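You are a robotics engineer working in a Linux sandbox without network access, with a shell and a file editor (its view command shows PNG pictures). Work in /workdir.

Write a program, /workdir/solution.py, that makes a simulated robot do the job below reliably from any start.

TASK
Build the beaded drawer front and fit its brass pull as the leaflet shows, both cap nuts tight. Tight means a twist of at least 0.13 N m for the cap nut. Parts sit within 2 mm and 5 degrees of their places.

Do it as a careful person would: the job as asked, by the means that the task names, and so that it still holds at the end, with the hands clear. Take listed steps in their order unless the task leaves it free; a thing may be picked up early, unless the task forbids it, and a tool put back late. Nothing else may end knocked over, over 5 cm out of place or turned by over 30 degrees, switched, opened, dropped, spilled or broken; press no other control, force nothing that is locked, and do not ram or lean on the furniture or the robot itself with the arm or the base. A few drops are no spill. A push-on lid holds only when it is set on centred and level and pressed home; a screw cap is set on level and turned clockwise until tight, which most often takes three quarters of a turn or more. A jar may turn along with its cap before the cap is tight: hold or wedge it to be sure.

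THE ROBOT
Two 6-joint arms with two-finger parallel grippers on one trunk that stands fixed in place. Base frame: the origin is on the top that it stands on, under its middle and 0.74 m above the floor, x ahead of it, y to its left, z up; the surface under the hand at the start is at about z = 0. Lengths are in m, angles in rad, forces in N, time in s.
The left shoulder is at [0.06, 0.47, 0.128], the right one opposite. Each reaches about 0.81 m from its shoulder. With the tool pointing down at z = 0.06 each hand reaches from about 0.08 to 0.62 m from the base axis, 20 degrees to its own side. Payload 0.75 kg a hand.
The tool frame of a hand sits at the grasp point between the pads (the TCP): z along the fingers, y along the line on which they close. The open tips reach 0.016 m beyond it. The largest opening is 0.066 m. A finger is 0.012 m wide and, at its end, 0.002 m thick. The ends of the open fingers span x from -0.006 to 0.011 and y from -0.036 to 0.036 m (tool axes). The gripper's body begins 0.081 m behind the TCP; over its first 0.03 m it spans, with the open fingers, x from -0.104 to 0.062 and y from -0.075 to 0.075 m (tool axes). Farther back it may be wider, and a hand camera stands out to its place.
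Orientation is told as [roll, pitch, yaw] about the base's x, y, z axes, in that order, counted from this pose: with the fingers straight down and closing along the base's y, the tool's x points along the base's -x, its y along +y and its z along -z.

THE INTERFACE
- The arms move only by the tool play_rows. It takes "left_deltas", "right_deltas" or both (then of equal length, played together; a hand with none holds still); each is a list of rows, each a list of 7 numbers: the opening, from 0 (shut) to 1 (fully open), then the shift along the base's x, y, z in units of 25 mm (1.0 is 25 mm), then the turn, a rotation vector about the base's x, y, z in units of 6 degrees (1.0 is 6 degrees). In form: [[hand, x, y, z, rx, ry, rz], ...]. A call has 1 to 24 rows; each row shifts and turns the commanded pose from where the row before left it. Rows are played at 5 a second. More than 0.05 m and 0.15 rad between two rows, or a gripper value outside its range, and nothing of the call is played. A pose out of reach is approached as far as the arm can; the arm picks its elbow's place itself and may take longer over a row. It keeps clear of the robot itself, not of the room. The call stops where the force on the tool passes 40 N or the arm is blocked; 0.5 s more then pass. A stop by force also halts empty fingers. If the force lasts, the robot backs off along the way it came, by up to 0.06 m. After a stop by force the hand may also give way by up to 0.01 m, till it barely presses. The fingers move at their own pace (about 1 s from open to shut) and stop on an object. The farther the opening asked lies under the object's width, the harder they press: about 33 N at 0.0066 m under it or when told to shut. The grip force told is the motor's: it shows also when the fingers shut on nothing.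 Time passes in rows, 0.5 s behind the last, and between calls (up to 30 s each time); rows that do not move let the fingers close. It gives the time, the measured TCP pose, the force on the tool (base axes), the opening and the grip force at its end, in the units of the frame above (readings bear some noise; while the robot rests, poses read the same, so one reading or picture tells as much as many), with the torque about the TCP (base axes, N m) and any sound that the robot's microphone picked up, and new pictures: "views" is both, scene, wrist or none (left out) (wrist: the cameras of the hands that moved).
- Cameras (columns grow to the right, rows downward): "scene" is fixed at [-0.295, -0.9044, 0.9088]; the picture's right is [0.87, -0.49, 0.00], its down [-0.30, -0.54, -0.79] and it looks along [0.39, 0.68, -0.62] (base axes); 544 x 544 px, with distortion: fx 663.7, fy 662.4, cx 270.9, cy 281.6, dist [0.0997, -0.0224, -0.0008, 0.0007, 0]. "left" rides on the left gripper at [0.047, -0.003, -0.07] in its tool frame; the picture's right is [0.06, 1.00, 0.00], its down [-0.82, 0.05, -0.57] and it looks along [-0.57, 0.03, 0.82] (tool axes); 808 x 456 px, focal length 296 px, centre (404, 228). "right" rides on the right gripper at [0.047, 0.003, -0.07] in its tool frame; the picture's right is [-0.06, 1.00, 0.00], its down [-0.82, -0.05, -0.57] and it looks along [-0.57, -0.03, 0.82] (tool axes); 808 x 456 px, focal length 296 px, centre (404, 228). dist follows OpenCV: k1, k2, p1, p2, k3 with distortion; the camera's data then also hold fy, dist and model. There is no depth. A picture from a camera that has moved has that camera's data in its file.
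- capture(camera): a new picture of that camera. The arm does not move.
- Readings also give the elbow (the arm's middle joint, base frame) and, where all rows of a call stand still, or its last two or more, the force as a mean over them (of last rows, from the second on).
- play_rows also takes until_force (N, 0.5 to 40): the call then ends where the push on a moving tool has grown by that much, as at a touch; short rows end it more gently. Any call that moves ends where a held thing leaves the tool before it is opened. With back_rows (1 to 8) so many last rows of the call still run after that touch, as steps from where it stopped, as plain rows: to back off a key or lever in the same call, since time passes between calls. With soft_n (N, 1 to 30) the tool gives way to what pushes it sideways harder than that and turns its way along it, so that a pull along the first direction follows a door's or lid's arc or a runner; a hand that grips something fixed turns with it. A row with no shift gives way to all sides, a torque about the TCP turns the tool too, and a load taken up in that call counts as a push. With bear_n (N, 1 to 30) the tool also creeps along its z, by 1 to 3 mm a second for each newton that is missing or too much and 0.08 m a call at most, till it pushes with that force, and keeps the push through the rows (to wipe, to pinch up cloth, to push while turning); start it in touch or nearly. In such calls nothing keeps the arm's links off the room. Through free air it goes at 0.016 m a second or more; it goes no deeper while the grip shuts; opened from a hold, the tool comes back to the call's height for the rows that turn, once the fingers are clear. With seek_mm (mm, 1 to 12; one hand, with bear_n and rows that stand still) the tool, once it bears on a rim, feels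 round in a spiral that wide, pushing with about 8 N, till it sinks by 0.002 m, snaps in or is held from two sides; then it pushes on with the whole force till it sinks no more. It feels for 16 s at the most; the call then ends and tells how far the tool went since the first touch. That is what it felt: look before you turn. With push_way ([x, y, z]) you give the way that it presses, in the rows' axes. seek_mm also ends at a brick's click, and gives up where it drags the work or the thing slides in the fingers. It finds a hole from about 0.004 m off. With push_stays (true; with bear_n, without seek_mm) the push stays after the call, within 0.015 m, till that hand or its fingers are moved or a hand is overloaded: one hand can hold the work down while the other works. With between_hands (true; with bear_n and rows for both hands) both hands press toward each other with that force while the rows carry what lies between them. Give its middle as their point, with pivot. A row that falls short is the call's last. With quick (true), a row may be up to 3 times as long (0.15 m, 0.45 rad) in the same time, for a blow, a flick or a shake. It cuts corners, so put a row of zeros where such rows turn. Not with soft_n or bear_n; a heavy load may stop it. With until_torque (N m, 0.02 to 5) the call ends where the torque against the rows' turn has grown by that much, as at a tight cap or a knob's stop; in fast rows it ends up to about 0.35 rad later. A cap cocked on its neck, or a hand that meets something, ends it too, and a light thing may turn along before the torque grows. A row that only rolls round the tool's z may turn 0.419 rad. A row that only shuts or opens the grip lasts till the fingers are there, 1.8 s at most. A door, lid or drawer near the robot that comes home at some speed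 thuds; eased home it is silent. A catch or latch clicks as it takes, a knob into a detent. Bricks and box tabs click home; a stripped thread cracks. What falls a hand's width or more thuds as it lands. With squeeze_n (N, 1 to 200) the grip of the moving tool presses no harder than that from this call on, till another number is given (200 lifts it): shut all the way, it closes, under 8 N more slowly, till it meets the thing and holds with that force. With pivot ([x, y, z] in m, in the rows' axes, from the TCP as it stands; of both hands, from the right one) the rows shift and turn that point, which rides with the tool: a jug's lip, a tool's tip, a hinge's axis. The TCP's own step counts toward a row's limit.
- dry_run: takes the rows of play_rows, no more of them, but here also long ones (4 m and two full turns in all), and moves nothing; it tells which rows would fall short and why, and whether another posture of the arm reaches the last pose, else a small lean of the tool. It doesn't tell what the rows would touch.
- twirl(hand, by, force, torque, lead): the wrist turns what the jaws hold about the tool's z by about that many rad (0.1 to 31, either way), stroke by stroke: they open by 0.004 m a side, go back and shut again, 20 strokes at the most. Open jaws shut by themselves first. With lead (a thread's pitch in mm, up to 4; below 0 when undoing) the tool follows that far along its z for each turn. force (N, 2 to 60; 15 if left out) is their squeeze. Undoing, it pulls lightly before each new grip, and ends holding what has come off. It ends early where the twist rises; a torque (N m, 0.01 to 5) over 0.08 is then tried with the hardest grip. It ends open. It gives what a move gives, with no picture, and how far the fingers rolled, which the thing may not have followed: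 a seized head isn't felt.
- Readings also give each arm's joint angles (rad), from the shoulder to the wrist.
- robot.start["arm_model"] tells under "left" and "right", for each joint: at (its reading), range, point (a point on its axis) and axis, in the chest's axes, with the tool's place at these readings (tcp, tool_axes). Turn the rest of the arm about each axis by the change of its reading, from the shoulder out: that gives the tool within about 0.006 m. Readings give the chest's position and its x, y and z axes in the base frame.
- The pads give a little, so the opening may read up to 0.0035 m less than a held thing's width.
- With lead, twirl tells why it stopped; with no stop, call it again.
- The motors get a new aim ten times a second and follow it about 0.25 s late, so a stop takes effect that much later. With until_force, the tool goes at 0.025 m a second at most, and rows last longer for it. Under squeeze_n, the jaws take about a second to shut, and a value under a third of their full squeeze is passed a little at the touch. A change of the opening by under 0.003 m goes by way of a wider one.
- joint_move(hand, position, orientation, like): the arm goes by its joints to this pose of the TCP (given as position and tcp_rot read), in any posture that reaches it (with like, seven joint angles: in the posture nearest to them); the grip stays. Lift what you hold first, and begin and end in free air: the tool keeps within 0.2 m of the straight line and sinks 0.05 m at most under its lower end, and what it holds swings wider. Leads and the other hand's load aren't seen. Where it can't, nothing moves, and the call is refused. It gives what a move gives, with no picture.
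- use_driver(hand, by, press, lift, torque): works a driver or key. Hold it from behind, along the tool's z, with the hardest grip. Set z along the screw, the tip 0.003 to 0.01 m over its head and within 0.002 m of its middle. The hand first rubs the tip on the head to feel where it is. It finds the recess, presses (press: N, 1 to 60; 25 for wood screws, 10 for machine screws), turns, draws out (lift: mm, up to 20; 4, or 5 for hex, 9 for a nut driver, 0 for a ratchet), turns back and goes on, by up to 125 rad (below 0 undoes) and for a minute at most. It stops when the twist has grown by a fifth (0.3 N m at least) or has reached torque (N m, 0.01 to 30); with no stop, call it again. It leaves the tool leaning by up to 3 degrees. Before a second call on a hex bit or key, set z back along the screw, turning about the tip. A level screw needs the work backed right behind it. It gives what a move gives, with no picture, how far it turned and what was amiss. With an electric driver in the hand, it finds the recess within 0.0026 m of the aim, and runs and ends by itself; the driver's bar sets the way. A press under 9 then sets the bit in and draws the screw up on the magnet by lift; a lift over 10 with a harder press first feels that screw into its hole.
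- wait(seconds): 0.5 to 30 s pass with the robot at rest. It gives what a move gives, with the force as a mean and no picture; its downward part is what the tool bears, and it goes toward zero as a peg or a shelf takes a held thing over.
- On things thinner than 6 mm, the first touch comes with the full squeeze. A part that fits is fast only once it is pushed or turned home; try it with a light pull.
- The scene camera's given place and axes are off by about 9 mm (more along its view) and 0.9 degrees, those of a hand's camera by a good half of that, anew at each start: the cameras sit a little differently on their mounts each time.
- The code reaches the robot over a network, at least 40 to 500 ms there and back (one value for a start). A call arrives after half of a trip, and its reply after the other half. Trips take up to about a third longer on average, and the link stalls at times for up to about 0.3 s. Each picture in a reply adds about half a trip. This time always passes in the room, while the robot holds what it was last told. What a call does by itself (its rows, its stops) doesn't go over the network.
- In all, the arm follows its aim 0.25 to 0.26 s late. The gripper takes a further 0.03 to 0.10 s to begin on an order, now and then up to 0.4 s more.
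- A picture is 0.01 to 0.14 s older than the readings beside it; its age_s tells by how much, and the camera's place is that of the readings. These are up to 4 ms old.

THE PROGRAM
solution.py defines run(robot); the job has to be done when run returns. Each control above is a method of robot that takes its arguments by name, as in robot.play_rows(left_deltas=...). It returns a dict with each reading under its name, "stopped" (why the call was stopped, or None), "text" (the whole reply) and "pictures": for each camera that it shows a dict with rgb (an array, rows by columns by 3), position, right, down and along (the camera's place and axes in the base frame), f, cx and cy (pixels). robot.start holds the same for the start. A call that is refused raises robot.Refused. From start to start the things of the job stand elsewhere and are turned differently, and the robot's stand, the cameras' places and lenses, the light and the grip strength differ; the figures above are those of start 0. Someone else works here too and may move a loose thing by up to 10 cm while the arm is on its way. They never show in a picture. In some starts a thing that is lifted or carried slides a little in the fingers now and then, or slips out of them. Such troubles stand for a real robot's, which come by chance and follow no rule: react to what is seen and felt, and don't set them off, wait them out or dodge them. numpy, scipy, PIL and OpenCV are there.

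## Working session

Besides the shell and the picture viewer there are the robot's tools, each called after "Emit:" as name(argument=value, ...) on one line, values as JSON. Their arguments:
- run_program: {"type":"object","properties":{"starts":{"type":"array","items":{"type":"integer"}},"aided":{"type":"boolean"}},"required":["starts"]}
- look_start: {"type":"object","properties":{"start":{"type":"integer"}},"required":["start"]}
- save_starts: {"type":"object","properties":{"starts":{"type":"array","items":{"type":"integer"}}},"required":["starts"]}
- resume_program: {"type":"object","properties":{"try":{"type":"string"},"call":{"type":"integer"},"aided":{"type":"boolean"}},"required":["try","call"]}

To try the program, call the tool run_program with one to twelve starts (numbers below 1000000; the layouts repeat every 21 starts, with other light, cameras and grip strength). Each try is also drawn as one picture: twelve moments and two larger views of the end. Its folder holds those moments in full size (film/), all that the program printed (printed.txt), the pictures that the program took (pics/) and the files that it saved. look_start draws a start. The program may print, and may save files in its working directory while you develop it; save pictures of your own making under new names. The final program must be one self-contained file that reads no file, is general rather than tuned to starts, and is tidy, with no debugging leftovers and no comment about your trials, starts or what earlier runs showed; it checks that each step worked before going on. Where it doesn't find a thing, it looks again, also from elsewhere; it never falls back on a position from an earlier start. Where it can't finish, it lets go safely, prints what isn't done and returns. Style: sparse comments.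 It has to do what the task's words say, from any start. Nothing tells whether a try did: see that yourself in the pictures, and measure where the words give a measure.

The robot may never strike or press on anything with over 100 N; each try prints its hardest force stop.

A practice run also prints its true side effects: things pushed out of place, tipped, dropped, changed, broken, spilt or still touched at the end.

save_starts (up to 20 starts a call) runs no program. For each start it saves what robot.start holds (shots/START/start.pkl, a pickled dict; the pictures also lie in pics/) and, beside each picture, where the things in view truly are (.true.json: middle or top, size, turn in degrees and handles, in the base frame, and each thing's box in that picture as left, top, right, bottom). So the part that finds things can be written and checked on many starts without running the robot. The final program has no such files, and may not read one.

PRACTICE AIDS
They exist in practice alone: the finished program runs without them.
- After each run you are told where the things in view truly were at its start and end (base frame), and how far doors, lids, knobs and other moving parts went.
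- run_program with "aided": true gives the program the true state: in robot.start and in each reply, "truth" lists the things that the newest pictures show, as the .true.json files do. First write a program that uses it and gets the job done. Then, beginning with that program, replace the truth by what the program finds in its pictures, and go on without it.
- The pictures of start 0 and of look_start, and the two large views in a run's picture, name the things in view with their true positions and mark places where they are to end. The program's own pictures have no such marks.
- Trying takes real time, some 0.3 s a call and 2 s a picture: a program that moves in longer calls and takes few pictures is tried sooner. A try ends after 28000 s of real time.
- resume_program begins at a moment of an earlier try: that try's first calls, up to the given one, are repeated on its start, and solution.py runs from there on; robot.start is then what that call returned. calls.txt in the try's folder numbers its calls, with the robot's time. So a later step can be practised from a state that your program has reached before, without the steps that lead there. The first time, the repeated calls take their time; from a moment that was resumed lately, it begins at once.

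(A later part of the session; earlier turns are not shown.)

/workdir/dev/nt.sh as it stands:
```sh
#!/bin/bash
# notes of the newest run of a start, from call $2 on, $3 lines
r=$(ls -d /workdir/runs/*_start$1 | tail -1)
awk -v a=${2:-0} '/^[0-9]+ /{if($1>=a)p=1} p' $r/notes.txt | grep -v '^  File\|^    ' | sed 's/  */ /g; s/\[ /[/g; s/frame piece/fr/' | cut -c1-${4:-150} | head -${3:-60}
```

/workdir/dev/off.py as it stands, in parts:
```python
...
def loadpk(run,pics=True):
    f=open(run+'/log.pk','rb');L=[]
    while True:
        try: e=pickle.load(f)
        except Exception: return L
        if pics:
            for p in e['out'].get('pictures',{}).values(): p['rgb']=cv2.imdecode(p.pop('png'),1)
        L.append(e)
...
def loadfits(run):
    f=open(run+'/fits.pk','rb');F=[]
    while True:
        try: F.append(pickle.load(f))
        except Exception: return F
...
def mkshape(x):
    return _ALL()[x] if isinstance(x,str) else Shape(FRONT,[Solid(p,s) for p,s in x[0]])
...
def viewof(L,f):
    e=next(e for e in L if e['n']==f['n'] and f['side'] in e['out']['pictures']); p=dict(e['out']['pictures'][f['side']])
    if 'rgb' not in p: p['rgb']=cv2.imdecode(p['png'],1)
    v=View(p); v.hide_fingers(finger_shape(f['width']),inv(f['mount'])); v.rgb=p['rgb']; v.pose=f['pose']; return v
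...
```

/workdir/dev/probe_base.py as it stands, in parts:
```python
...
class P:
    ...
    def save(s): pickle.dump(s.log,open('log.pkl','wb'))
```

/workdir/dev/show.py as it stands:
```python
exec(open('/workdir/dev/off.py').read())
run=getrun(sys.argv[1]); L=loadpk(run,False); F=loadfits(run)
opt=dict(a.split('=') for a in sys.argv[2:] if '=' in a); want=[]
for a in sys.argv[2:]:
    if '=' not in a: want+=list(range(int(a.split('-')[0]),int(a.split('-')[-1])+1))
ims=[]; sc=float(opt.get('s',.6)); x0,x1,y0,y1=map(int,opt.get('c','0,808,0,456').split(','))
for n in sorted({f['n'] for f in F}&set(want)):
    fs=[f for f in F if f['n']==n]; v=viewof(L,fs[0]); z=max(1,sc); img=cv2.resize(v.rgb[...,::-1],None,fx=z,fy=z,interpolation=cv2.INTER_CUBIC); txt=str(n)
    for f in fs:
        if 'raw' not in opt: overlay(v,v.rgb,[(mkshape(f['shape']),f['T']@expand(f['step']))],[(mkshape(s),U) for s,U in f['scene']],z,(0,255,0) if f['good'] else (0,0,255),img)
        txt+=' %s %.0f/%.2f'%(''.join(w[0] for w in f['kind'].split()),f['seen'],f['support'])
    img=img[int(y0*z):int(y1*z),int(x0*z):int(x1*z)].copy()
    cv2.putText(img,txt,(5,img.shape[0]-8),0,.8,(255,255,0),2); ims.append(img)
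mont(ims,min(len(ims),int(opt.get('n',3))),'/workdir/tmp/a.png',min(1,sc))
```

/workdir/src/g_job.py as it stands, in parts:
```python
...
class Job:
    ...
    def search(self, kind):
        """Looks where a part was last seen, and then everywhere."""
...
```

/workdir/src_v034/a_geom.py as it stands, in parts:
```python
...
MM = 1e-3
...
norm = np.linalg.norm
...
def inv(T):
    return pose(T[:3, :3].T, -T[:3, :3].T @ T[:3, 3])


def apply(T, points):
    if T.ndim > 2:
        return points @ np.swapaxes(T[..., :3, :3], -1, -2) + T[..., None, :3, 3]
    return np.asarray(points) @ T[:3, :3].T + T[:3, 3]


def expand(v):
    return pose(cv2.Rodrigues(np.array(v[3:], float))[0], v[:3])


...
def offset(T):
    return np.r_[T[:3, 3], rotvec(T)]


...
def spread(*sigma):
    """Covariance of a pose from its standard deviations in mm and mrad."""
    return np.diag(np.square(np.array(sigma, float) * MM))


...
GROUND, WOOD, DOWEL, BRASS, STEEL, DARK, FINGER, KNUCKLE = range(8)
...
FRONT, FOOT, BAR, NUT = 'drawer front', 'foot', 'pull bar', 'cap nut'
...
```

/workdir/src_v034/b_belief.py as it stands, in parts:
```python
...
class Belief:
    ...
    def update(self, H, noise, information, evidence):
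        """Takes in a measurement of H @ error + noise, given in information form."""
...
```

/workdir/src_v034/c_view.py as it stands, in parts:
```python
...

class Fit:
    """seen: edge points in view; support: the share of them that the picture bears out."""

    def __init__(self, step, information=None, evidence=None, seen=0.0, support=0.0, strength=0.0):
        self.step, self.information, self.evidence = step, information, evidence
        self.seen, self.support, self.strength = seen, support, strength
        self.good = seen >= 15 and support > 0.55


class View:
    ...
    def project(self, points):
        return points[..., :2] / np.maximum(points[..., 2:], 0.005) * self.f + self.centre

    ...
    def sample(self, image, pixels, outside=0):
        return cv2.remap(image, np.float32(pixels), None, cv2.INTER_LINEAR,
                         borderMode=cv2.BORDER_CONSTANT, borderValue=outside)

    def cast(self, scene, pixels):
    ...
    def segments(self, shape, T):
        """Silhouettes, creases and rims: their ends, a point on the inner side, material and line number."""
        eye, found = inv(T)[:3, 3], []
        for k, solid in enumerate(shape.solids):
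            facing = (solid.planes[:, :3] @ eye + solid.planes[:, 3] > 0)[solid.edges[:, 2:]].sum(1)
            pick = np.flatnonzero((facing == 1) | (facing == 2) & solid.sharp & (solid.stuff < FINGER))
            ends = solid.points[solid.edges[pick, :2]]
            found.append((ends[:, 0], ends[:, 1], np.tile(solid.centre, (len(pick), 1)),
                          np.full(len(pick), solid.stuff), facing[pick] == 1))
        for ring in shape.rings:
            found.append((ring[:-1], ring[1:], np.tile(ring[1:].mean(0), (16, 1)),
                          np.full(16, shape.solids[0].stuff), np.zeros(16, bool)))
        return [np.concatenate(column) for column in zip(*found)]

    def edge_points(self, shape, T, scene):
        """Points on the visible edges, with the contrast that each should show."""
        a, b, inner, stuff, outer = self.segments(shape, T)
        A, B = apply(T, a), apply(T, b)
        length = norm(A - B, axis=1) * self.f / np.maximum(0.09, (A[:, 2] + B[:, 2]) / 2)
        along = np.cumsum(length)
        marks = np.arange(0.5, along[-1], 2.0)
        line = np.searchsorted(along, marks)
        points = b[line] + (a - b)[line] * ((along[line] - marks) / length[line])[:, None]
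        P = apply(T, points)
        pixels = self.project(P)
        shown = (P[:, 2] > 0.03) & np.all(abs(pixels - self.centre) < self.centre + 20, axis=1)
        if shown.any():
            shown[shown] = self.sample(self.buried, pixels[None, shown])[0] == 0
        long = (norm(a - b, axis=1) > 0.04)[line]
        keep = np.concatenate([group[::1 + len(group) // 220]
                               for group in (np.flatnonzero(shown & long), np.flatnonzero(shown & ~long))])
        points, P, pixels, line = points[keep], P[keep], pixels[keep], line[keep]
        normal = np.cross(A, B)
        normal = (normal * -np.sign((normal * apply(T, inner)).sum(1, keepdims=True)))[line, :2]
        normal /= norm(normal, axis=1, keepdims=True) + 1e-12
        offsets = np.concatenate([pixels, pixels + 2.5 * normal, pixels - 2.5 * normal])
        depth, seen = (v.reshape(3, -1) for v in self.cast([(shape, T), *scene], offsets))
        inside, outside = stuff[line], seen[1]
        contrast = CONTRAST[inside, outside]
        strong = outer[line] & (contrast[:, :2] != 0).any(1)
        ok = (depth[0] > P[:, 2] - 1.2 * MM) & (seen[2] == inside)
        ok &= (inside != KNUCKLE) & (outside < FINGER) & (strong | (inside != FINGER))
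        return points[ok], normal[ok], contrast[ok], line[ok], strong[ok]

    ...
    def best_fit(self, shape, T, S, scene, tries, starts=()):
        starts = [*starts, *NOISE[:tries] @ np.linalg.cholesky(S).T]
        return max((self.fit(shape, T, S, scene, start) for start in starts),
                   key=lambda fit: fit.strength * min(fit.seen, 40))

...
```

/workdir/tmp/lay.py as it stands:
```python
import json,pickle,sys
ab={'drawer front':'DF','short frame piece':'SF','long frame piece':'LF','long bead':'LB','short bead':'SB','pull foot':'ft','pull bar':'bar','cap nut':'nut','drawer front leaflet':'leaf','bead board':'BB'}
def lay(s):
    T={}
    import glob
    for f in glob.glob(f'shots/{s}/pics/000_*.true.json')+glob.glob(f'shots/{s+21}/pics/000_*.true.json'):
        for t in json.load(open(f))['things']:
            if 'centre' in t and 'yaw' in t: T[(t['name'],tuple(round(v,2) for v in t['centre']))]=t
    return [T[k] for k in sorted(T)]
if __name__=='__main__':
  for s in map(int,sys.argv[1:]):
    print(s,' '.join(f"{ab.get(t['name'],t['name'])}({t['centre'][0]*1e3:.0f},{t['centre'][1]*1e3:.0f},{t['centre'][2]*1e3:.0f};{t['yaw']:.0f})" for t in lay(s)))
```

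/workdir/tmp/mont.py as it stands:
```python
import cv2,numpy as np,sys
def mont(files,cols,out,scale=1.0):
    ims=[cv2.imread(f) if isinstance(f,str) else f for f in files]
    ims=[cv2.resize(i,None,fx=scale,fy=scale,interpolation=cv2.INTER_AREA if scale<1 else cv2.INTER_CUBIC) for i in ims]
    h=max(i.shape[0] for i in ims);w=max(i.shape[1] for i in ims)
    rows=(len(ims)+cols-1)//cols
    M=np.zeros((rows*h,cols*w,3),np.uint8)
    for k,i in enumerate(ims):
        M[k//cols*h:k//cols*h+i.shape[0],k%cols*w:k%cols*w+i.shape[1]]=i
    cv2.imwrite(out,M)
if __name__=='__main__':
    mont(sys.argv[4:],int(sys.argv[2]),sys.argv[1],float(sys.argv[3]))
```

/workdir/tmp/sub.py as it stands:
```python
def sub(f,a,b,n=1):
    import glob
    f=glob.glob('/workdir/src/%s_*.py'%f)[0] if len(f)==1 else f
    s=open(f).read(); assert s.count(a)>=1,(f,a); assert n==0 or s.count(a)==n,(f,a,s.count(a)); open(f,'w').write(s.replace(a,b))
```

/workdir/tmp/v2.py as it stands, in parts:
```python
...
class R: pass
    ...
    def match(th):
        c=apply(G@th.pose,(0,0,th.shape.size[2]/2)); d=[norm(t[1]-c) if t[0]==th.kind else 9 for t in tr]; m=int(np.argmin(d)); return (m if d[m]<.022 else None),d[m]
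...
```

View /workdir/tmp/a.png

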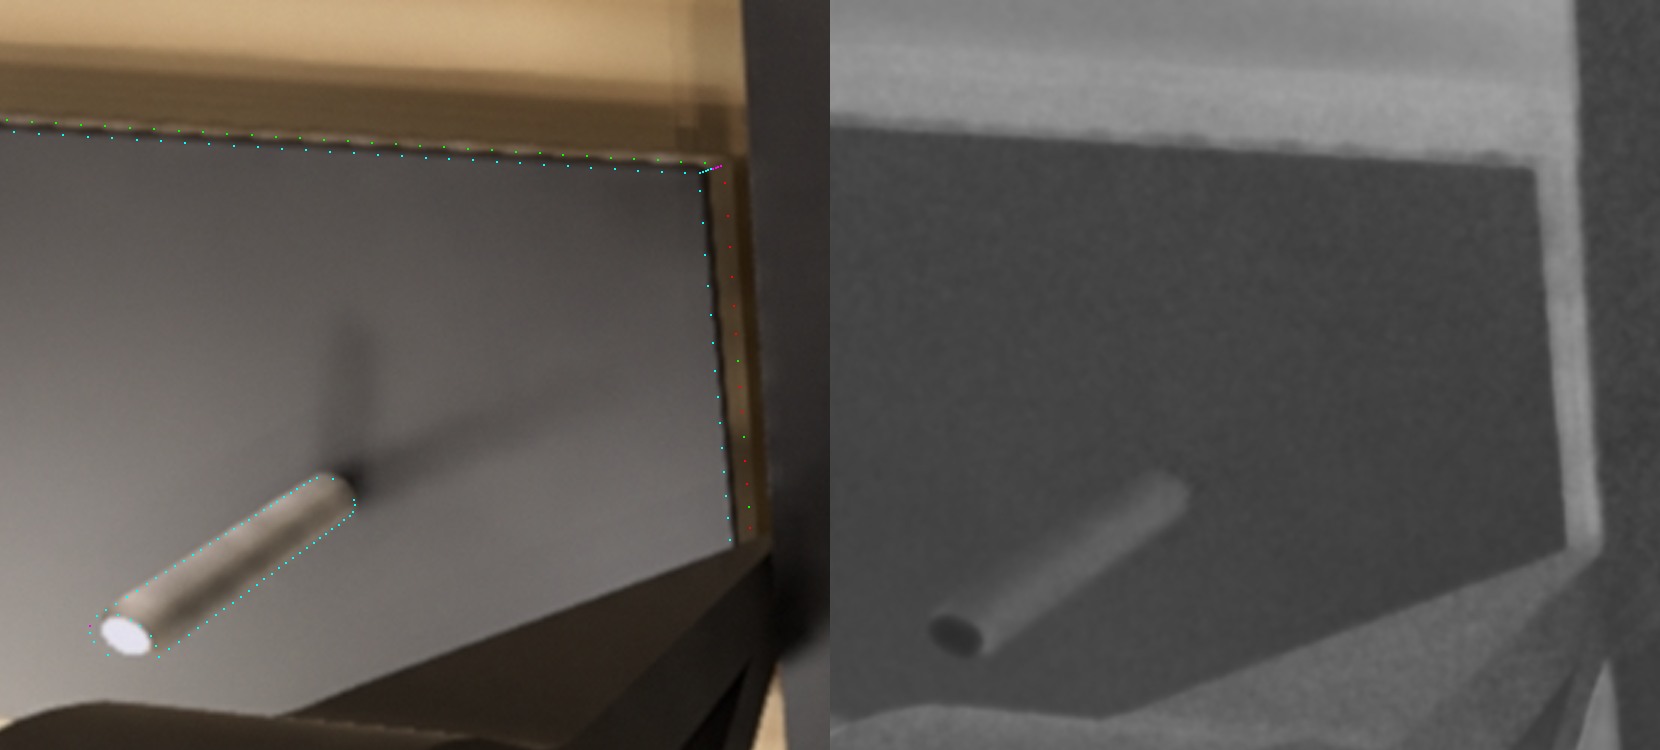

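```bash
cd /workdir && export OMP_NUM_THREADS=1; cat > tmp/g1.py <<'E'
exec(open('/workdir/dev/off.py').read())
D=[]
for run in sorted(glob.glob('/workdir/runs/034_*')):
    F=loadfits(run); L=loadpk(run,False)
    for f in [f for f in F if f['kind']==FRONT and f['support']>.75 and f['n']<110][::2]:
        v=viewof(L,f); sh=mkshape(f['shape']); T=f['T']@expand(f['step']); sc=[(sh,T)]+[(mkshape(s),U) for s,U in f['scene']]; eye=inv(T)[:3,3]
        for nx,ny,a,b in((1,0,100,40),(-1,0,100,40),(0,1,40,100),(0,-1,40,100)):
            n=np.array([nx,ny,0.]); t=np.array([-ny,nx,0.]); P=(n*a+np.linspace(-.9,.9,13)[:,None]*b*t)*MM
            pts=np.stack([P+(0,0,.019),P+(0,0,.026)-.004*n,P+(0,0,.012)+.004*n,P+(0,0,.026),P+(0,0,.012)])
            Q=apply(T,pts.reshape(-1,3)).reshape(5,-1,3); px=v.project(Q); d,st=v.cast(sc,px[:3].reshape(-1,2)); d=d.reshape(3,-1)
            c=(eye-pts[0])@n/norm(eye-pts[0],axis=1)
            w=abs(np.cross(px[3]-px[4],(px[3,-1]-px[3,0])/norm(px[3,-1]-px[3,0])))
            ok=(abs(d-Q[:3,:,2])<1e-3).all(0)&~v.sample(v.hidden,px,1).any(0)&(c>0)&(w>3.5)
            val=v.sample(v.features,px[:3])
            for k in np.flatnonzero(ok): D.append((int(run[-3:]),c[k],*((val[0,k]-val[1,k])/(val[2,k]-val[1,k]+1e-6)),*(val[2,k]-val[1,k]),*(val[0,k]-val[1,k])))
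D=np.array(D); np.save('/workdir/tmp/g1.npy',D)
for lo in (0,.1,.15,.2,.25,.3,.4,.5,.6,.7):
    m=(D[:,1]>lo)&(D[:,1]<lo+(.05 if 0<lo<.3 else .1))&(D[:,4]>.3)
    if m.any(): print(lo,m.sum(),'yellow share',np.percentile(D[m,2],[10,50,90])*100,'light: wood-top',np.percentile(D[m,5],[10,50,90]),'side-top',np.percentile(D[m,7],[10,50,90]))
for s in np.unique(D[:,0]):
    m=(D[:,0]==s)&(D[:,4]>.3); print(s,[('%.2f'%np.median(D[k,2]) if k.sum()>3 else '-') for k in (m&(D[:,1]<.2),m&(D[:,1]>.2)&(D[:,1]<.4),m&(D[:,1]>.4))])
E
python tmp/g1.py 2>&1 | grep -v Deprec
```

```text
  w=abs(np.cross(px[3]-px[4],(px[3,-1]-px[3,0])/norm(px[3,-1]-px[3,0])))
0 19 yellow share [ 12.7  31.5 128.3] light: wood-top [-0.3 -0.2  1.3] side-top [-0.8 -0.7  0.2]
0.1 65 yellow share [ 10.2  75.6 121.4] light: wood-top [-0.6 -0.3  1.5] side-top [-0.6 -0.   0.4]
0.15 156 yellow share [ 72.7  93.2 128.5] light: wood-top [-0.4  0.6  1.2] side-top [-0.7 -0.1  0.4]
0.2 127 yellow share [ 70.4  81.5 109.3] light: wood-top [-1.1  0.4  2. ] side-top [-1.  -0.6  0.5]
0.25 80 yellow share [ 71.8  81.5 116.1] light: wood-top [0.8 1.8 2.3] side-top [-0.5 -0.1  0.4]
0.3 202 yellow share [ 56.4  76.4 104.4] light: wood-top [0.2 1.9 2.4] side-top [-1.  -0.2  0.2]
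0.4 194 yellow share [43.9 59.5 77. ] light: wood-top [0.6 2.1 2.4] side-top [-1.5 -0.4 -0. ]
0.5 76 yellow share [25.4 44.2 73.8] light: wood-top [-0.6  1.3  2. ] side-top [-2.7 -1.2 -0.5]
0.6 77 yellow share [24.  41.9 52.5] light: wood-top [0.6 1.9 2.2] side-top [-1.5 -0.8 -0.6]
0.7 88 yellow share [27.2 51.  67.3] light: wood-top [-0.3  0.7  2.2] side-top [-2.4 -1.9 -0.5]
253.0 ['1.00', '0.77', '0.47']
254.0 ['0.81', '0.67', '0.30']
258.0 ['0.83', '0.90', '0.57']
259.0 ['0.86', '0.63', '0.45']
261.0 ['0.80', '-', '0.57']
262.0 ['0.80', '0.77', '0.31']
263.0 ['0.98', '0.79', '0.58']
264.0 ['1.03', '0.90', '0.67']
266.0 ['0.80', '0.65', '0.51']
267.0 ['0.13', '0.86', '0.51']
271.0 ['1.28', '0.83', '0.48']
272.0 ['-', '0.71', '0.28']
```

```bash
cd /workdir && export OMP_NUM_THREADS=1; python - <<'E'
exec(open('/workdir/tmp/sub.py').read())
sub('c','''        """Silhouettes, creases and rims: their ends, a point on the inner side, material and line number."""
        eye, found = inv(T)[:3, 3], []
        for k, solid in enumerate(shape.solids):
            facing = (solid.planes[:, :3] @ eye + solid.planes[:, 3] > 0)[solid.edges[:, 2:]].sum(1)
            pick = np.flatnonzero((facing == 1) | (facing == 2) & solid.sharp & (solid.stuff < FINGER))
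            ends = solid.points[solid.edges[pick, :2]]
            found.append((ends[:, 0], ends[:, 1], np.tile(solid.centre, (len(pick), 1)),
                          np.full(len(pick), solid.stuff), facing[pick] == 1))
        for ring in shape.rings:
            found.append((ring[:-1], ring[1:], np.tile(ring[1:].mean(0), (16, 1)),
                          np.full(16, shape.solids[0].stuff), np.zeros(16, bool)))
''','''        """Silhouettes, creases and rims: their ends, a point on the inner side, their material,
        whether they are silhouettes, and how far the eye is off the plane of a side that they border."""
        eye, found = inv(T)[:3, 3], []
        for solid in shape.solids:
            off = solid.planes @ np.r_[eye, 1]
            facing = (off > 0)[solid.edges[:, 2:]].sum(1)
            side = np.where((off > 0) & (abs(solid.planes[:, 2]) < 0.5), off, np.inf)[solid.edges[:, 2:]].min(1)
            pick = np.flatnonzero((facing == 1) | (facing == 2) & solid.sharp & (solid.stuff < FINGER))
            ends = solid.points[solid.edges[pick, :2]]
            found.append((ends[:, 0], ends[:, 1], np.tile(solid.centre, (len(pick), 1)),
                          np.full(len(pick), solid.stuff), facing[pick] == 1, side[pick]))
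        for ring in shape.rings:
            found.append((ring[:-1], ring[1:], np.tile(ring[1:].mean(0), (16, 1)),
                          np.full(16, shape.solids[0].stuff), np.zeros(16, bool), np.full(16, np.inf)))
''')
sub('c',"a, b, inner, stuff, outer = self.segments","a, b, inner, stuff, outer, side = self.segments")
sub('c',"""        ok = (depth[0] > P""","""        # seen at a slant, the side of a dark piece mirrors the wood: the colour changes at its top, not at its foot
        mirror = (inside == DARK) & (side[line] < GRAZE * norm(P, axis=1)) & (outside != BRASS)
        top, foot = mirror & ~outer[line], mirror & strong
        contrast[top], contrast[foot] = TOPC, FOOTC
        strong = (strong | top & TOPS) & ~foot
        ok = (depth[0] > P""")
sub('c',"class Fit:","GRAZE, TOPC, FOOTC, TOPS = 0.45, (3.3, 0, 0, 0.7), (0, 1.2, 0, 0), True\nclass Fit:")
E
cat > tmp/g2.py <<'E'
exec(open('/workdir/dev/off.py').read())
import multiprocessing as mp
CF=eval(sys.argv[1])
def job(run):
    F=loadfits(run); L=loadpk(run,False); out=[]
    for f in [f for f in F if f['kind']==FRONT and f['good']][int(sys.argv[2])::int(sys.argv[3])]:
        v=viewof(L,f); sh=mkshape(f['shape']); sc=[(mkshape(s),U) for s,U in f['scene']]; r=[]
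        for c in CF:
            globals().update(zip(('GRAZE','TOPC','FOOTC','TOPS'),c))
            fit=v.best_fit(sh,f['T'],f['S']+spread(1,1,1,0,0,3),sc,1); r.append((fit.support,fit.strength,fit.seen,*fit.step*1e3))
        out.append((len(sh.solids),r))
    return out
with mp.Pool(2) as p: R=sum(p.map(job,sorted(glob.glob('/workdir/runs/034_*'))),[])
N=np.array([r[0] for r in R]); R=np.array([r[1] for r in R]); np.set_printoptions(precision=3)
for nm,m in(('bare',N<=13),('frames',(N>13)&(N<=16)),('later',N>16)):
    for k,c in enumerate(CF): print(nm,m.sum(),c,'support',np.percentile(R[m,k,0],[5,25,50]),'strength %.3f'%R[m,k,1].mean(),'seen %.0f'%R[m,k,2].mean(),'step',np.sqrt((R[m,k,3:6]**2).mean(0)))
E
time python tmp/g2.py "[(0,0,0,False),(.45,(3.3,0,0,.7),(0,1.2,0,0),True),(.45,(3.3,0,0,.7),(0,1.2,0,0),False),(.33,(3.3,0,0,.7),(0,1.2,0,0),True)]" 0 4
```

```text
bare 115 (0, 0, 0, False) support [0.734 0.826 0.915] strength 0.814 seen 169 step [0.916 0.769 1.23 ]
bare 115 (0.45, (3.3, 0, 0, 0.7), (0, 1.2, 0, 0), True) support [0.726 0.827 0.918] strength 0.816 seen 169 step [0.899 0.83  1.238]
bare 115 (0.45, (3.3, 0, 0, 0.7), (0, 1.2, 0, 0), False) support [0.666 0.824 0.916] strength 0.811 seen 154 step [0.856 0.787 1.225]
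bare 115 (0.33, (3.3, 0, 0, 0.7), (0, 1.2, 0, 0), True) support [0.73  0.832 0.918] strength 0.817 seen 169 step [0.897 0.828 1.231]
frames 64 (0, 0, 0, False) support [0.62  0.804 0.908] strength 0.798 seen 96 step [0.63  1.034 0.604]
frames 64 (0.45, (3.3, 0, 0, 0.7), (0, 1.2, 0, 0), True) support [0.726 0.875 0.916] strength 0.833 seen 98 step [0.621 1.037 0.595]
frames 64 (0.45, (3.3, 0, 0, 0.7), (0, 1.2, 0, 0), False) support [0.737 0.847 0.914] strength 0.833 seen 87 step [0.616 1.034 0.584]
frames 64 (0.33, (3.3, 0, 0, 0.7), (0, 1.2, 0, 0), True) support [0.752 0.875 0.916] strength 0.835 seen 98 step [0.61  1.04  0.592]
later 258 (0, 0, 0, False) support [0.725 0.816 0.878] strength 0.817 seen 111 step [1.092 0.809 0.439]
later 258 (0.45, (3.3, 0, 0, 0.7), (0, 1.2, 0, 0), True) support [0.733 0.813 0.868] strength 0.815 seen 112 step [1.074 0.813 0.449]
later 258 (0.45, (3.3, 0, 0, 0.7), (0, 1.2, 0, 0), False) support [0.736 0.821 0.879] strength 0.820 seen 108 step [1.074 0.815 0.437]
later 258 (0.33, (3.3, 0, 0, 0.7), (0, 1.2, 0, 0), True) support [0.731 0.813 0.868] strength 0.815 seen 112 step [1.068 0.811 0.449]
real	0m29.055s
user	0m54.726s
sys	0m1.544s
```

```bash
cd /workdir && export OMP_NUM_THREADS=1; cat > tmp/g3.py <<'E'
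exec(open('/workdir/dev/off.py').read())
import multiprocessing as mp,re
CF=eval(sys.argv[1])
def job(run):
    F=loadfits(run); L=loadpk(run,False); out=[]; seqs=[]; cur=None
    for l in open(run+'/notes.txt'):
        m=re.match(r'(\d+) pick (.*) (left|right)',l); s=l.strip(); v=lambda:np.array(re.search(r'\[(.*?)\]',l)[1].split(),float)
        if m: cur=dict(k=m[2],n=int(m[1]),last=None,h=0)
        elif cur and 'frame' in cur['k']:
            if s.startswith('hover'): cur['h']+=1
            elif s.startswith('push'): cur['last']=v()
            elif '-----' in s and cur['last'] is not None and cur.get('ok'): cur['end']=int(s.split()[0]); seqs.append(cur); cur=None
            elif s.startswith('placed'): cur['ok']=True
    for c in seqs:
        held=[f for f in F if c['n']<f['n']<c['end'] and f['held'] and f['kind']==c['k']][-2:]; r=[]
        for cf in CF:
            globals().update(zip(('GRAZE','TOPC','FOOTC','TOPS'),cf)); d=[]
            for h in held:
                f=next((f for f in F if f['n']==h['n'] and f['kind']==FRONT),None)
                if not f or not f['good']: continue
                v=viewof(L,f); T=f['T']@expand(f['step']); P=h['T']@expand(h['step'])
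                fit=v.best_fit(mkshape(f['shape']),T,f['S']+spread(1.2,1.2,.7,0,0,2),[(mkshape(s),U) for s,U in f['scene']],2)
                d.append(offset(inv(P)@T@expand(fit.step)@inv(T)@P)[:2]*1e3)
            r.append(np.mean(d,0) if d else (np.nan,np.nan))
        out.append((run[-3:],c['k'][0],c['h'],c['last'][:2],np.array(r)))
    return out
with mp.Pool(2) as p: R=sum(p.map(job,sorted(glob.glob('/workdir/runs/03[024]_*'))),[])
R=[r for r in R if np.isfinite(r[4]).all()]; np.set_printoptions(precision=2)
for kind in 'sl':
    E=np.array([r[3] for r in R if r[1]==kind]); D=np.array([r[4] for r in R if r[1]==kind]); print(kind,len(E),'as run',E.mean(0),E.std(0))
    for k,c in enumerate(CF): print('  ',c,(E-D[:,k]).mean(0),(E-D[:,k]).std(0),'vs old',(E-D[:,k]+D[:,0]).std(0),'shift',(D[:,k]-D[:,0]).std(0))
for r in R:
    if abs(r[4][1]-r[4][0]).max()>.5 or r[2]>2: print(*r[:4],*r[4])
E
time python tmp/g3.py "[(0,0,0,False),(.45,(3.3,0,0,.7),(0,1.2,0,0),True),(.45,(3.3,0,0,.7),(0,1.2,0,0),False),(.33,(3.3,0,0,.7),(0,1.2,0,0),True),(.45,(3.3,0,0,.7),(0,0,0,0),True)]"
```

```text
s 53 as run [-0.01  0.02] [0.67 0.56]
   (0, 0, 0, False) [-0.16  0.43] [0.8  1.28] vs old [0.67 0.56] shift [0. 0.]
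   (0.45, (3.3, 0, 0, 0.7), (0, 1.2, 0, 0), True) [0.05 0.04] [0.7  0.55] vs old [0.74 1.05] shift [0.42 1.13]
   (0.45, (3.3, 0, 0, 0.7), (0, 1.2, 0, 0), False) [0.02 0.02] [0.71 0.56] vs old [0.74 0.94] shift [0.38 1.01]
   (0.33, (3.3, 0, 0, 0.7), (0, 1.2, 0, 0), True) [0.05 0.03] [0.7  0.55] vs old [0.74 1.04] shift [0.42 1.13]
   (0.45, (3.3, 0, 0, 0.7), (0, 0, 0, 0), True) [0.12 0.05] [0.7  0.44] vs old [0.73 1.07] shift [0.42 1.21]
l 49 as run [0.52 0.02] [0.47 0.79]
   (0, 0, 0, False) [0.45 0.03] [0.5  0.71] vs old [0.47 0.79] shift [0. 0.]
   (0.45, (3.3, 0, 0, 0.7), (0, 1.2, 0, 0), True) [ 0.46 -0.01] [0.51 0.69] vs old [0.48 0.76] shift [0.08 0.21]
   (0.45, (3.3, 0, 0, 0.7), (0, 1.2, 0, 0), False) [0.46 0.  ] [0.51 0.74] vs old [0.49 0.83] shift [0.11 0.16]
   (0.33, (3.3, 0, 0, 0.7), (0, 1.2, 0, 0), True) [ 0.46 -0.01] [0.52 0.71] vs old [0.49 0.79] shift [0.08 0.2 ]
   (0.45, (3.3, 0, 0, 0.7), (0, 0, 0, 0), True) [0.47 0.01] [0.5  0.72] vs old [0.48 0.79] shift [0.08 0.23]
210 s 1 [-0.9  0.9] [-0.11 -2.39] [-0.16  0.38] [-0.06  0.26] [-0.16  0.38] [-0.18  0.36]
214 s 1 [ 0.1 -0.4] [0.09 1.29] [-0.7 -0.9] [-0.3  -0.24] [-0.7 -0.9] [-0.7  -0.98]
215 s 1 [ 1.1 -0.3] [ 0.13 -0.04] [ 0.62 -1.23] [ 0.65 -1.18] [ 0.62 -1.23] [ 0.12 -0.07]
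215 l 1 [0.7 0.7] [0.38 0.41] [0.46 0.93] [0.5  0.66] [0.49 0.98] [0.48 0.93]
215 l 4 [ 0.7 -1.2] [-0.08 -0.01] [-0.17 -0.  ] [-0.12 -0.01] [-0.17 -0.  ] [-0.18 -0.04]
217 s 1 [-0.2 -0.3] [ 1.14 -1.44] [0.   0.01] [ 0.07 -0.05] [0.   0.01] [-0.03  0.03]
218 s 1 [0.8 0.3] [-0.06 -3.46] [-0.01 -0.05] [-0.03 -0.3 ] [-0.01 -0.05] [-0.01  0.7 ]
219 s 1 [-0.5  0.2] [ 1.06 -1.04] [-0.05  0.1 ] [0.04 0.06] [-0.05  0.1 ] [-0.08  0.1 ]
219 s 1 [-0.9  0.4] [ 1.53 -2.15] [-0.08  0.16] [-0.02  0.13] [-0.08  0.16] [-0.08  0.22]
222 s 1 [0.4 0.8] [ 0.16 -0.21] [-0.71  1.14] [-0.71  1.1 ] [-0.71  1.14] [-0.66  1.06]
222 l 4 [ 0.1 -1.7] [-0.11 -0.6 ] [-0.23 -1.02] [-0.08 -0.57] [-0.23 -1.02] [-0.24 -0.98]
224 s 1 [0.9 0.2] [-0.02  0.11] [-0.08 -0.47] [-0.03 -0.06] [-0.08 -0.47] [-0.1  0. ]
225 s 1 [-0.9  1.1] [ 0.37 -2.26] [-0.57  0.15] [ 0.15 -0.1 ] [-0.57  0.15] [-0.65  0.15]
227 s 1 [0.4 0.1] [-0.08 -2.72] [-0.   -0.09] [-0.02 -0.27] [-0.   -0.09] [-0.01 -0.02]
229 s 1 [0.7 0. ] [0.61 0.58] [-0.03 -0.09] [-0.   -0.07] [-0.03 -0.17] [-0.05 -0.24]
232 l 3 [-0.3  2.9] [0.42 0.38] [0.34 0.69] [0.47 0.29] [0.48 0.35] [0.4  0.39]
232 l 2 [-0.7 -1.3] [ 0.09 -0.28] [0.1 0.4] [0.07 0.41] [0.1 0.4] [0.02 0.43]
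254 s 1 [-0.5  0.5] [-0.1 -2.5] [-0.01  0.6 ] [ 0.02 -0.06] [-0.01  0.6 ] [-0.01  0.63]
258 l 1 [0.4 0.8] [-0.01  0.13] [-0.01  0.71] [0.03 0.47] [0.01 0.67] [-0.01  0.71]
259 s 1 [-0.  -0.3] [ 0.84 -1.11] [-0.16  0.11] [-0.05  0.  ] [-0.16  0.11] [-0.2   0.14]
261 s 1 [-1.7  0.5] [ 0.17 -0.28] [-0.08  0.26] [-0.08  0.24] [-0.08  0.26] [-0.09  0.27]
262 s 2 [ 0.6 -0.1] [ 1.01 -1.52] [-0.09  0.05] [-0.06 -0.  ] [-0.09  0.05] [-0.09  0.08]
263 s 1 [-0.7 -0.1] [0.23 0.33] [-0.26 -0.24] [-0.24 -0.18] [-0.26 -0.24] [-0.22 -0.13]
266 s 1 [-0.9  0.3] [-0.44 -3.22] [ 0.07 -0.09] [ 0.07 -0.12] [ 0.07 -0.09] [ 0.09 -0.09]
271 s 1 [0.8 0.8] [0.02 0.04] [-0.63  0.93] [-0.53  0.85] [-0.6   0.92] [-0.66  0.92]
272 s 1 [-0.5 -0.5] [0.   0.24] [ 0.02 -0.31] [-0.03 -0.05] [ 0.02 -0.31] [-0.31 -0.51]
real	0m38.076s
user	1m9.573s
sys	0m4.261s
```

```bash
cd /workdir && export OMP_NUM_THREADS=1; python - <<'E'
exec(open('/workdir/tmp/sub.py').read())
sub('c',"GRAZE, TOPC, FOOTC, TOPS = 0.45, (3.3, 0, 0, 0.7), (0, 1.2, 0, 0), True\n","")
sub('c',"""        # seen at a slant, the side of a dark piece mirrors the wood: the colour changes at its top, not at its foot
        mirror = (inside == DARK) & (side[line] < GRAZE * norm(P, axis=1)) & (outside != BRASS)
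        top, foot = mirror & ~outer[line], mirror & strong
        contrast[top], contrast[foot] = TOPC, FOOTC
        strong = (strong | top & TOPS) & ~foot
        ok = (depth[0] > P[:, 2] - 1.2 * MM) & (seen[2] == inside)
""","""        # seen at a slant, the side of a dark piece mirrors the wood: the colour changes at its top, not at its foot
        mirror = (inside == DARK) & (side[line] < 0.4 * norm(P, axis=1)) & (outside != BRASS)
        top, foot = mirror & ~outer[line], mirror & strong
        contrast[top], strong[top] = (3.3, 0, 0, 0.7), True
        ok = (depth[0] > P[:, 2] - 1.2 * MM) & (seen[2] == inside) & ~foot
""")
E
python tmp/g3.py "[(0,0,0,0),(0,0,0,0)]" | head -6; python tmp/g2.py "[(0,0,0,0)]" 0 4;  time python tmp/v2.py '034*' '032*'
```

```text
s 53 as run [-0.01  0.02] [0.67 0.56]
   (0, 0, 0, 0) [0.12 0.07] [0.69 0.44] vs old [0.67 0.56] shift [0. 0.]
   (0, 0, 0, 0) [0.12 0.07] [0.69 0.44] vs old [0.67 0.56] shift [0. 0.]
l 49 as run [0.52 0.02] [0.47 0.79]
   (0, 0, 0, 0) [0.47 0.  ] [0.49 0.7 ] vs old [0.47 0.79] shift [0. 0.]
   (0, 0, 0, 0) [0.47 0.  ] [0.49 0.7 ] vs old [0.47 0.79] shift [0. 0.]
bare 115 (0, 0, 0, 0) support [0.756 0.861 0.935] strength 0.832 seen 163 step [0.914 0.849 1.245]
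frames 64 (0, 0, 0, 0) support [0.727 0.883 0.925] strength 0.844 seen 95 step [0.593 1.023 0.611]
later 258 (0, 0, 0, 0) support [0.733 0.816 0.87 ] strength 0.817 seen 111 step [1.069 0.804 0.447]
034_start254 err13 0.89>0.54 0.81>0.33 0.82>0.66 0.62>0.45  
034_start253 err9 0.89>0.62 0.87>0.52 0.94>0.50 0.82>0.78  
034_start258 err13 0.92>0.63 0.94>0.65 0.93>0.49 0.80>0.51 | WRONG SB(371,109) | MISS SB(370,-427)
034_start259 err11 0.96>0.66 0.89>0.51 0.96>0.48 0.95>0.64 | WRONG nut(256,-301) 
034_start261 err4 0.96>0.66 0.98>0.48 0.86>0.28 0.82>0.57  
034_start262 err2 0.93>0.62 0.84>0.63 0.84>0.71 0.79>0.26  
034_start263 err4 0.92>0.61 0.91>0.53 0.83>0.54 0.81>0.84  
034_start264 err4 0.94>0.65 0.91>0.59 0.93>0.45 0.82>0.57  
034_start266 err3 0.94>0.67 0.93>0.64 0.88>0.69 0.84>0.57  
034_start267 err3 0.93>0.61 0.96>0.39 0.80>0.55 0.76>0.32  
034_start271 err10 0.92>0.59 0.85>0.58 0.82>0.51 0.82>0.86  
034_start272 err4 0.88>0.54 0.83>0.52 0.92>0.50 0.84>0.73  
032_start219 err3 0.95>0.65 0.98>0.47 0.92>0.46 0.78>0.54  | MISS ft(202,-47)
032_start220 err3 0.77>0.62 0.92>0.63 0.85>0.83 0.79>0.29  
032_start221 err4 0.86>0.58 0.80>0.57 0.87>0.37 0.84>0.84  
032_start222 err13 0.93>0.62 0.94>0.64 0.92>0.46 0.92>0.45  
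032_start223 err2 0.88>0.57 0.88>0.54 0.78>0.49 0.86>0.49  
032_start224 err9 0.94>0.66 0.91>0.63 0.95>0.73 0.85>0.63  
032_start225 err3 0.94>0.64 0.92>0.57 0.97>0.31 0.95>0.40  
032_start227 err2 0.92>0.60 0.88>0.59 0.89>0.41 0.84>0.77  
032_start228 err15 0.96>0.66 0.96>0.42 0.83>0.37 0.88>0.48  
032_start229 err13 0.92>0.58 0.86>0.53 0.78>0.47 0.73>0.59  
032_start232 err6 0.85>0.62 0.90>0.54 0.78>0.64 0.69>0.65  
032_start238 err2 0.93>0.63 0.96>0.30 0.91>0.53 0.79>0.49 | WRONG nut(256,-300) 
real	5m55.999s
user	11m13.347s
sys	0m8.415s
```

```bash
cd /workdir && dev/nt.sh 271 27 40 130; dev/nt.sh 271 176 22 130; echo; dev/nt.sh 258 192 24 150;  dev/nt.sh 258 446 14 150
```

```text
27 t 94 cpu 54 -----
27 pick short fr left cost 0.3 [138.2 305.4 -0.1] tilt -10 x 0 
 grasp [-0.3 -0. -1.6 0.1 -9.8 -0.1]
37 put True [325.9 78.4 12. ] w 38.9
 look 0.19 0.96 [0.7 -0. 6.5]
40 TROUBLE the short fr and its place are not both in sight 
48 t 161 cpu 58 -----
48 put True [326. 78.4 12. ] w 38.9
 look 0.19 0.97 [0.6 -0. 6.5]
49 TROUBLE the short fr and its place are not both in sight 
57 t 172 cpu 59 -----
57 put False [186. 78. 0.] w 38.9
 look 0.16 0.94 [0.6 -0. 6.5]
 look 0.96 0.83 [-0.7 -0. 7.3]
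 down [-1.8 -1.4 4.9]
67 t 194 cpu 62 -----
 examine short fr 0 0.53 [185.3 78.1 5.5] lean 4
80 pick short fr left cost 0.1 [320.5 248.8 5. ] tilt 0 x 0 
 grasp [0.4 -0. -0.5 0.6 2.9 0.1]
87 put True [326. 77.8 12.1] w 39.1
 look 0.92 0.90 [0.9 -0. 3.5]
 look 0.63 0.90 [0.8 -0. 3.5]
 look 0.66 0.78 [0.7 -0. 3.5]
 hover [-0.7 -0.2 0.7 -0.6 2.2 0.6] sd [0.2 0.2 0.3 8.4 3.4 1.7]
 first [-0.2 0.6 1.3 1.4 -2. 0.5]
 push [-0.5 -0.5 13.8 -4.6 -2.9 0.5] 2
 push [-0.5 -1.6 10.6 -11.7 -8.9 0.5] 1
 push [-0.4 -1.1 1.3 -3.2 -2.2 6.4] 1
 placed True [0.4 -0.6 0.2 -24.9 3. -0.5] 0.6 1.0
101 t 289 cpu 68 -----
 surveyed [('short fr', [186.0, 76.0])]
127 pick short fr right cost 0.4 [186.2 75.9 6.2] tilt 10 x 0 
 grasp [-2. 0. -1.9 -1.6 -4.3 0. ]
137 put True [326.9 -183.4 12.2] w 39.0
 look 0.98 0.97 [1.7 -0.1 9.3]
 look 1.00 0.80 [1.4 0. 9.6]
 look 1.00 0.82 [1.4 0. 9.6]
 hover [2.1 0.9 -0.4 3.5 -7.2 -0.5] sd [0.4 0.2 0.3 6.5 3. 2. ]
 first [-0.6 -1.8 0.4 -5.6 3.5 -2.3]
 push [-0.6 -1.7 14.4 -0.5 3. -3.7] 2
176 t 512 cpu 86 -----
176 pick long fr left cost 1.0 [391. 247.4 6.1] tilt -20 x 0 
 grasp [0.2 0. 0.8 -0.4 1.6 -0.2]
185 put True [396.5 -53.4 12.1] w 39.1
 look 0.96 0.10 [-1.8 -0. 5.7]
 front [335.2 -71.9 0.2]
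190 TROUBLE the long fr and its place are not both in sight 
196 t 554 cpu 88 -----
196 put True [405.2 -73.4 12.1] w 39.1
 look 0.96 0.89 [-1.9 -0. 5.7]
 look 1.00 0.61 [-1.7 -0. 5.6]
 look 0.99 0.59 [-1.7 -0. 5.5]
 hover [-1.3 -1.4 0.3 -5.4 8.2 -0.7] sd [0.5 0.3 0.5 11.8 4.5 2.2]
 first [0.1 -0. 1.3 3.5 -0.8 2.9]
 push [0.5 -0.2 11.4 7.1 -3.7 8.3] 2
 push [0.3 0.2 -0.5 1.2 1.4 0.1] 2
 placed True [0.8 -0.4 1. -9.7 0.2 0.6] 0.4 1.2
209 t 579 cpu 89 -----
209 pick long bead right cost 0.1 [463.9 -352.3 7. ] tilt 0 x 0 
 grasp [-0.4 0. 0.3 0.9 -0.4 -0.1]
219 put True [289.5 -70.5 12.2] w 7.7
 look 0.99 0.99 [0.3 -0.1 10.3]

192 t 516 cpu 64 -----
192 pick short bead left cost 5.5 [372.3 109.9 1.6] tilt 0 x 0 
196 TROUBLE the short bead is not where it was 
205 t 545 cpu 65 -----
 examine short bead 0 0.74 [335.2 45.4 23.5] lean 20
219 pick short bead left cost 0.2 [335.2 45.4 23.5] tilt -10 x 0 
229 TROUBLE the grip missed the short bead 
238 t 634 cpu 71 -----
 examine short bead 0 0.87 [330.8 42.3 19.6] lean 19
250 pick short bead left cost 0.2 [330.8 42.3 19.6] tilt -10 x 0 
260 TROUBLE the grip missed the short bead 
269 t 712 cpu 76 -----
 examine short bead 0 0.86 [333.3 44.6 17. ] lean 21
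281 pick short bead left cost 3.6 [333.3 44.6 17. ] tilt 0 x 0 
290 TROUBLE the grip missed the short bead 
299 t 790 cpu 82 -----
 examine short bead 0 0.82 [332. 54.7 18.6] lean 18
311 pick short bead left cost 0.4 [332. 54.7 18.6] tilt 0 x 0 
320 TROUBLE the grip missed the short bead 
329 t 863 cpu 87 -----
 examine short bead 0 0.62 [325.4 98. 19.9] lean 18
 examine short bead 0 0.82 [324.3 46.6 23.4] lean 18
350 pick short bead left cost 0.1 [324.3 46.6 23.4] tilt 0 x 0 
360 TROUBLE the grip missed the short bead 
446 pick short bead right cost 0.7 [373.4 -429.7 5.2] tilt -10 x 0 
 grasp [0.3 -0. 1. -0.7 4.3 0.1]
451 put True [332.9 47.6 12. ] w 8.0
 look 0.95 0.49 [-0.4 0.1 11.3]
 front [334.9 -40.3 -0. ]
457 TROUBLE the short bead and its place are not both in sight 
463 t 1294 cpu 132 -----
463 put True [328.1 64.5 11.9] w 8.0
 look 0.87 0.89 [-0.5 0.1 11.2]
 look 0.98 0.84 [-0.6 0.1 11. ]
 look 0.91 0.84 [-0.6 0.1 11. ]
 hover [-0.7 -0.2 1.6 -5. -0.1 -2.7] sd [0.2 0.3 0.5 13.2 12.7 1.8]
 first [-0.6 -1.9 0.8 -6. -0.2 -1.6]
 push [1.1 0.5 1.8 7.9 -11.1 -3.6] 2
```

```bash
cd /workdir; export OMP_NUM_THREADS=1; python dev/show.py 271 39-40 49 59-62 74-80 s=.62 n=3; cp tmp/a.png tmp/b.png; python dev/show.py 258 195-196 225-227 450-453 s=.62 n=3
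```

```text
(no output)
```

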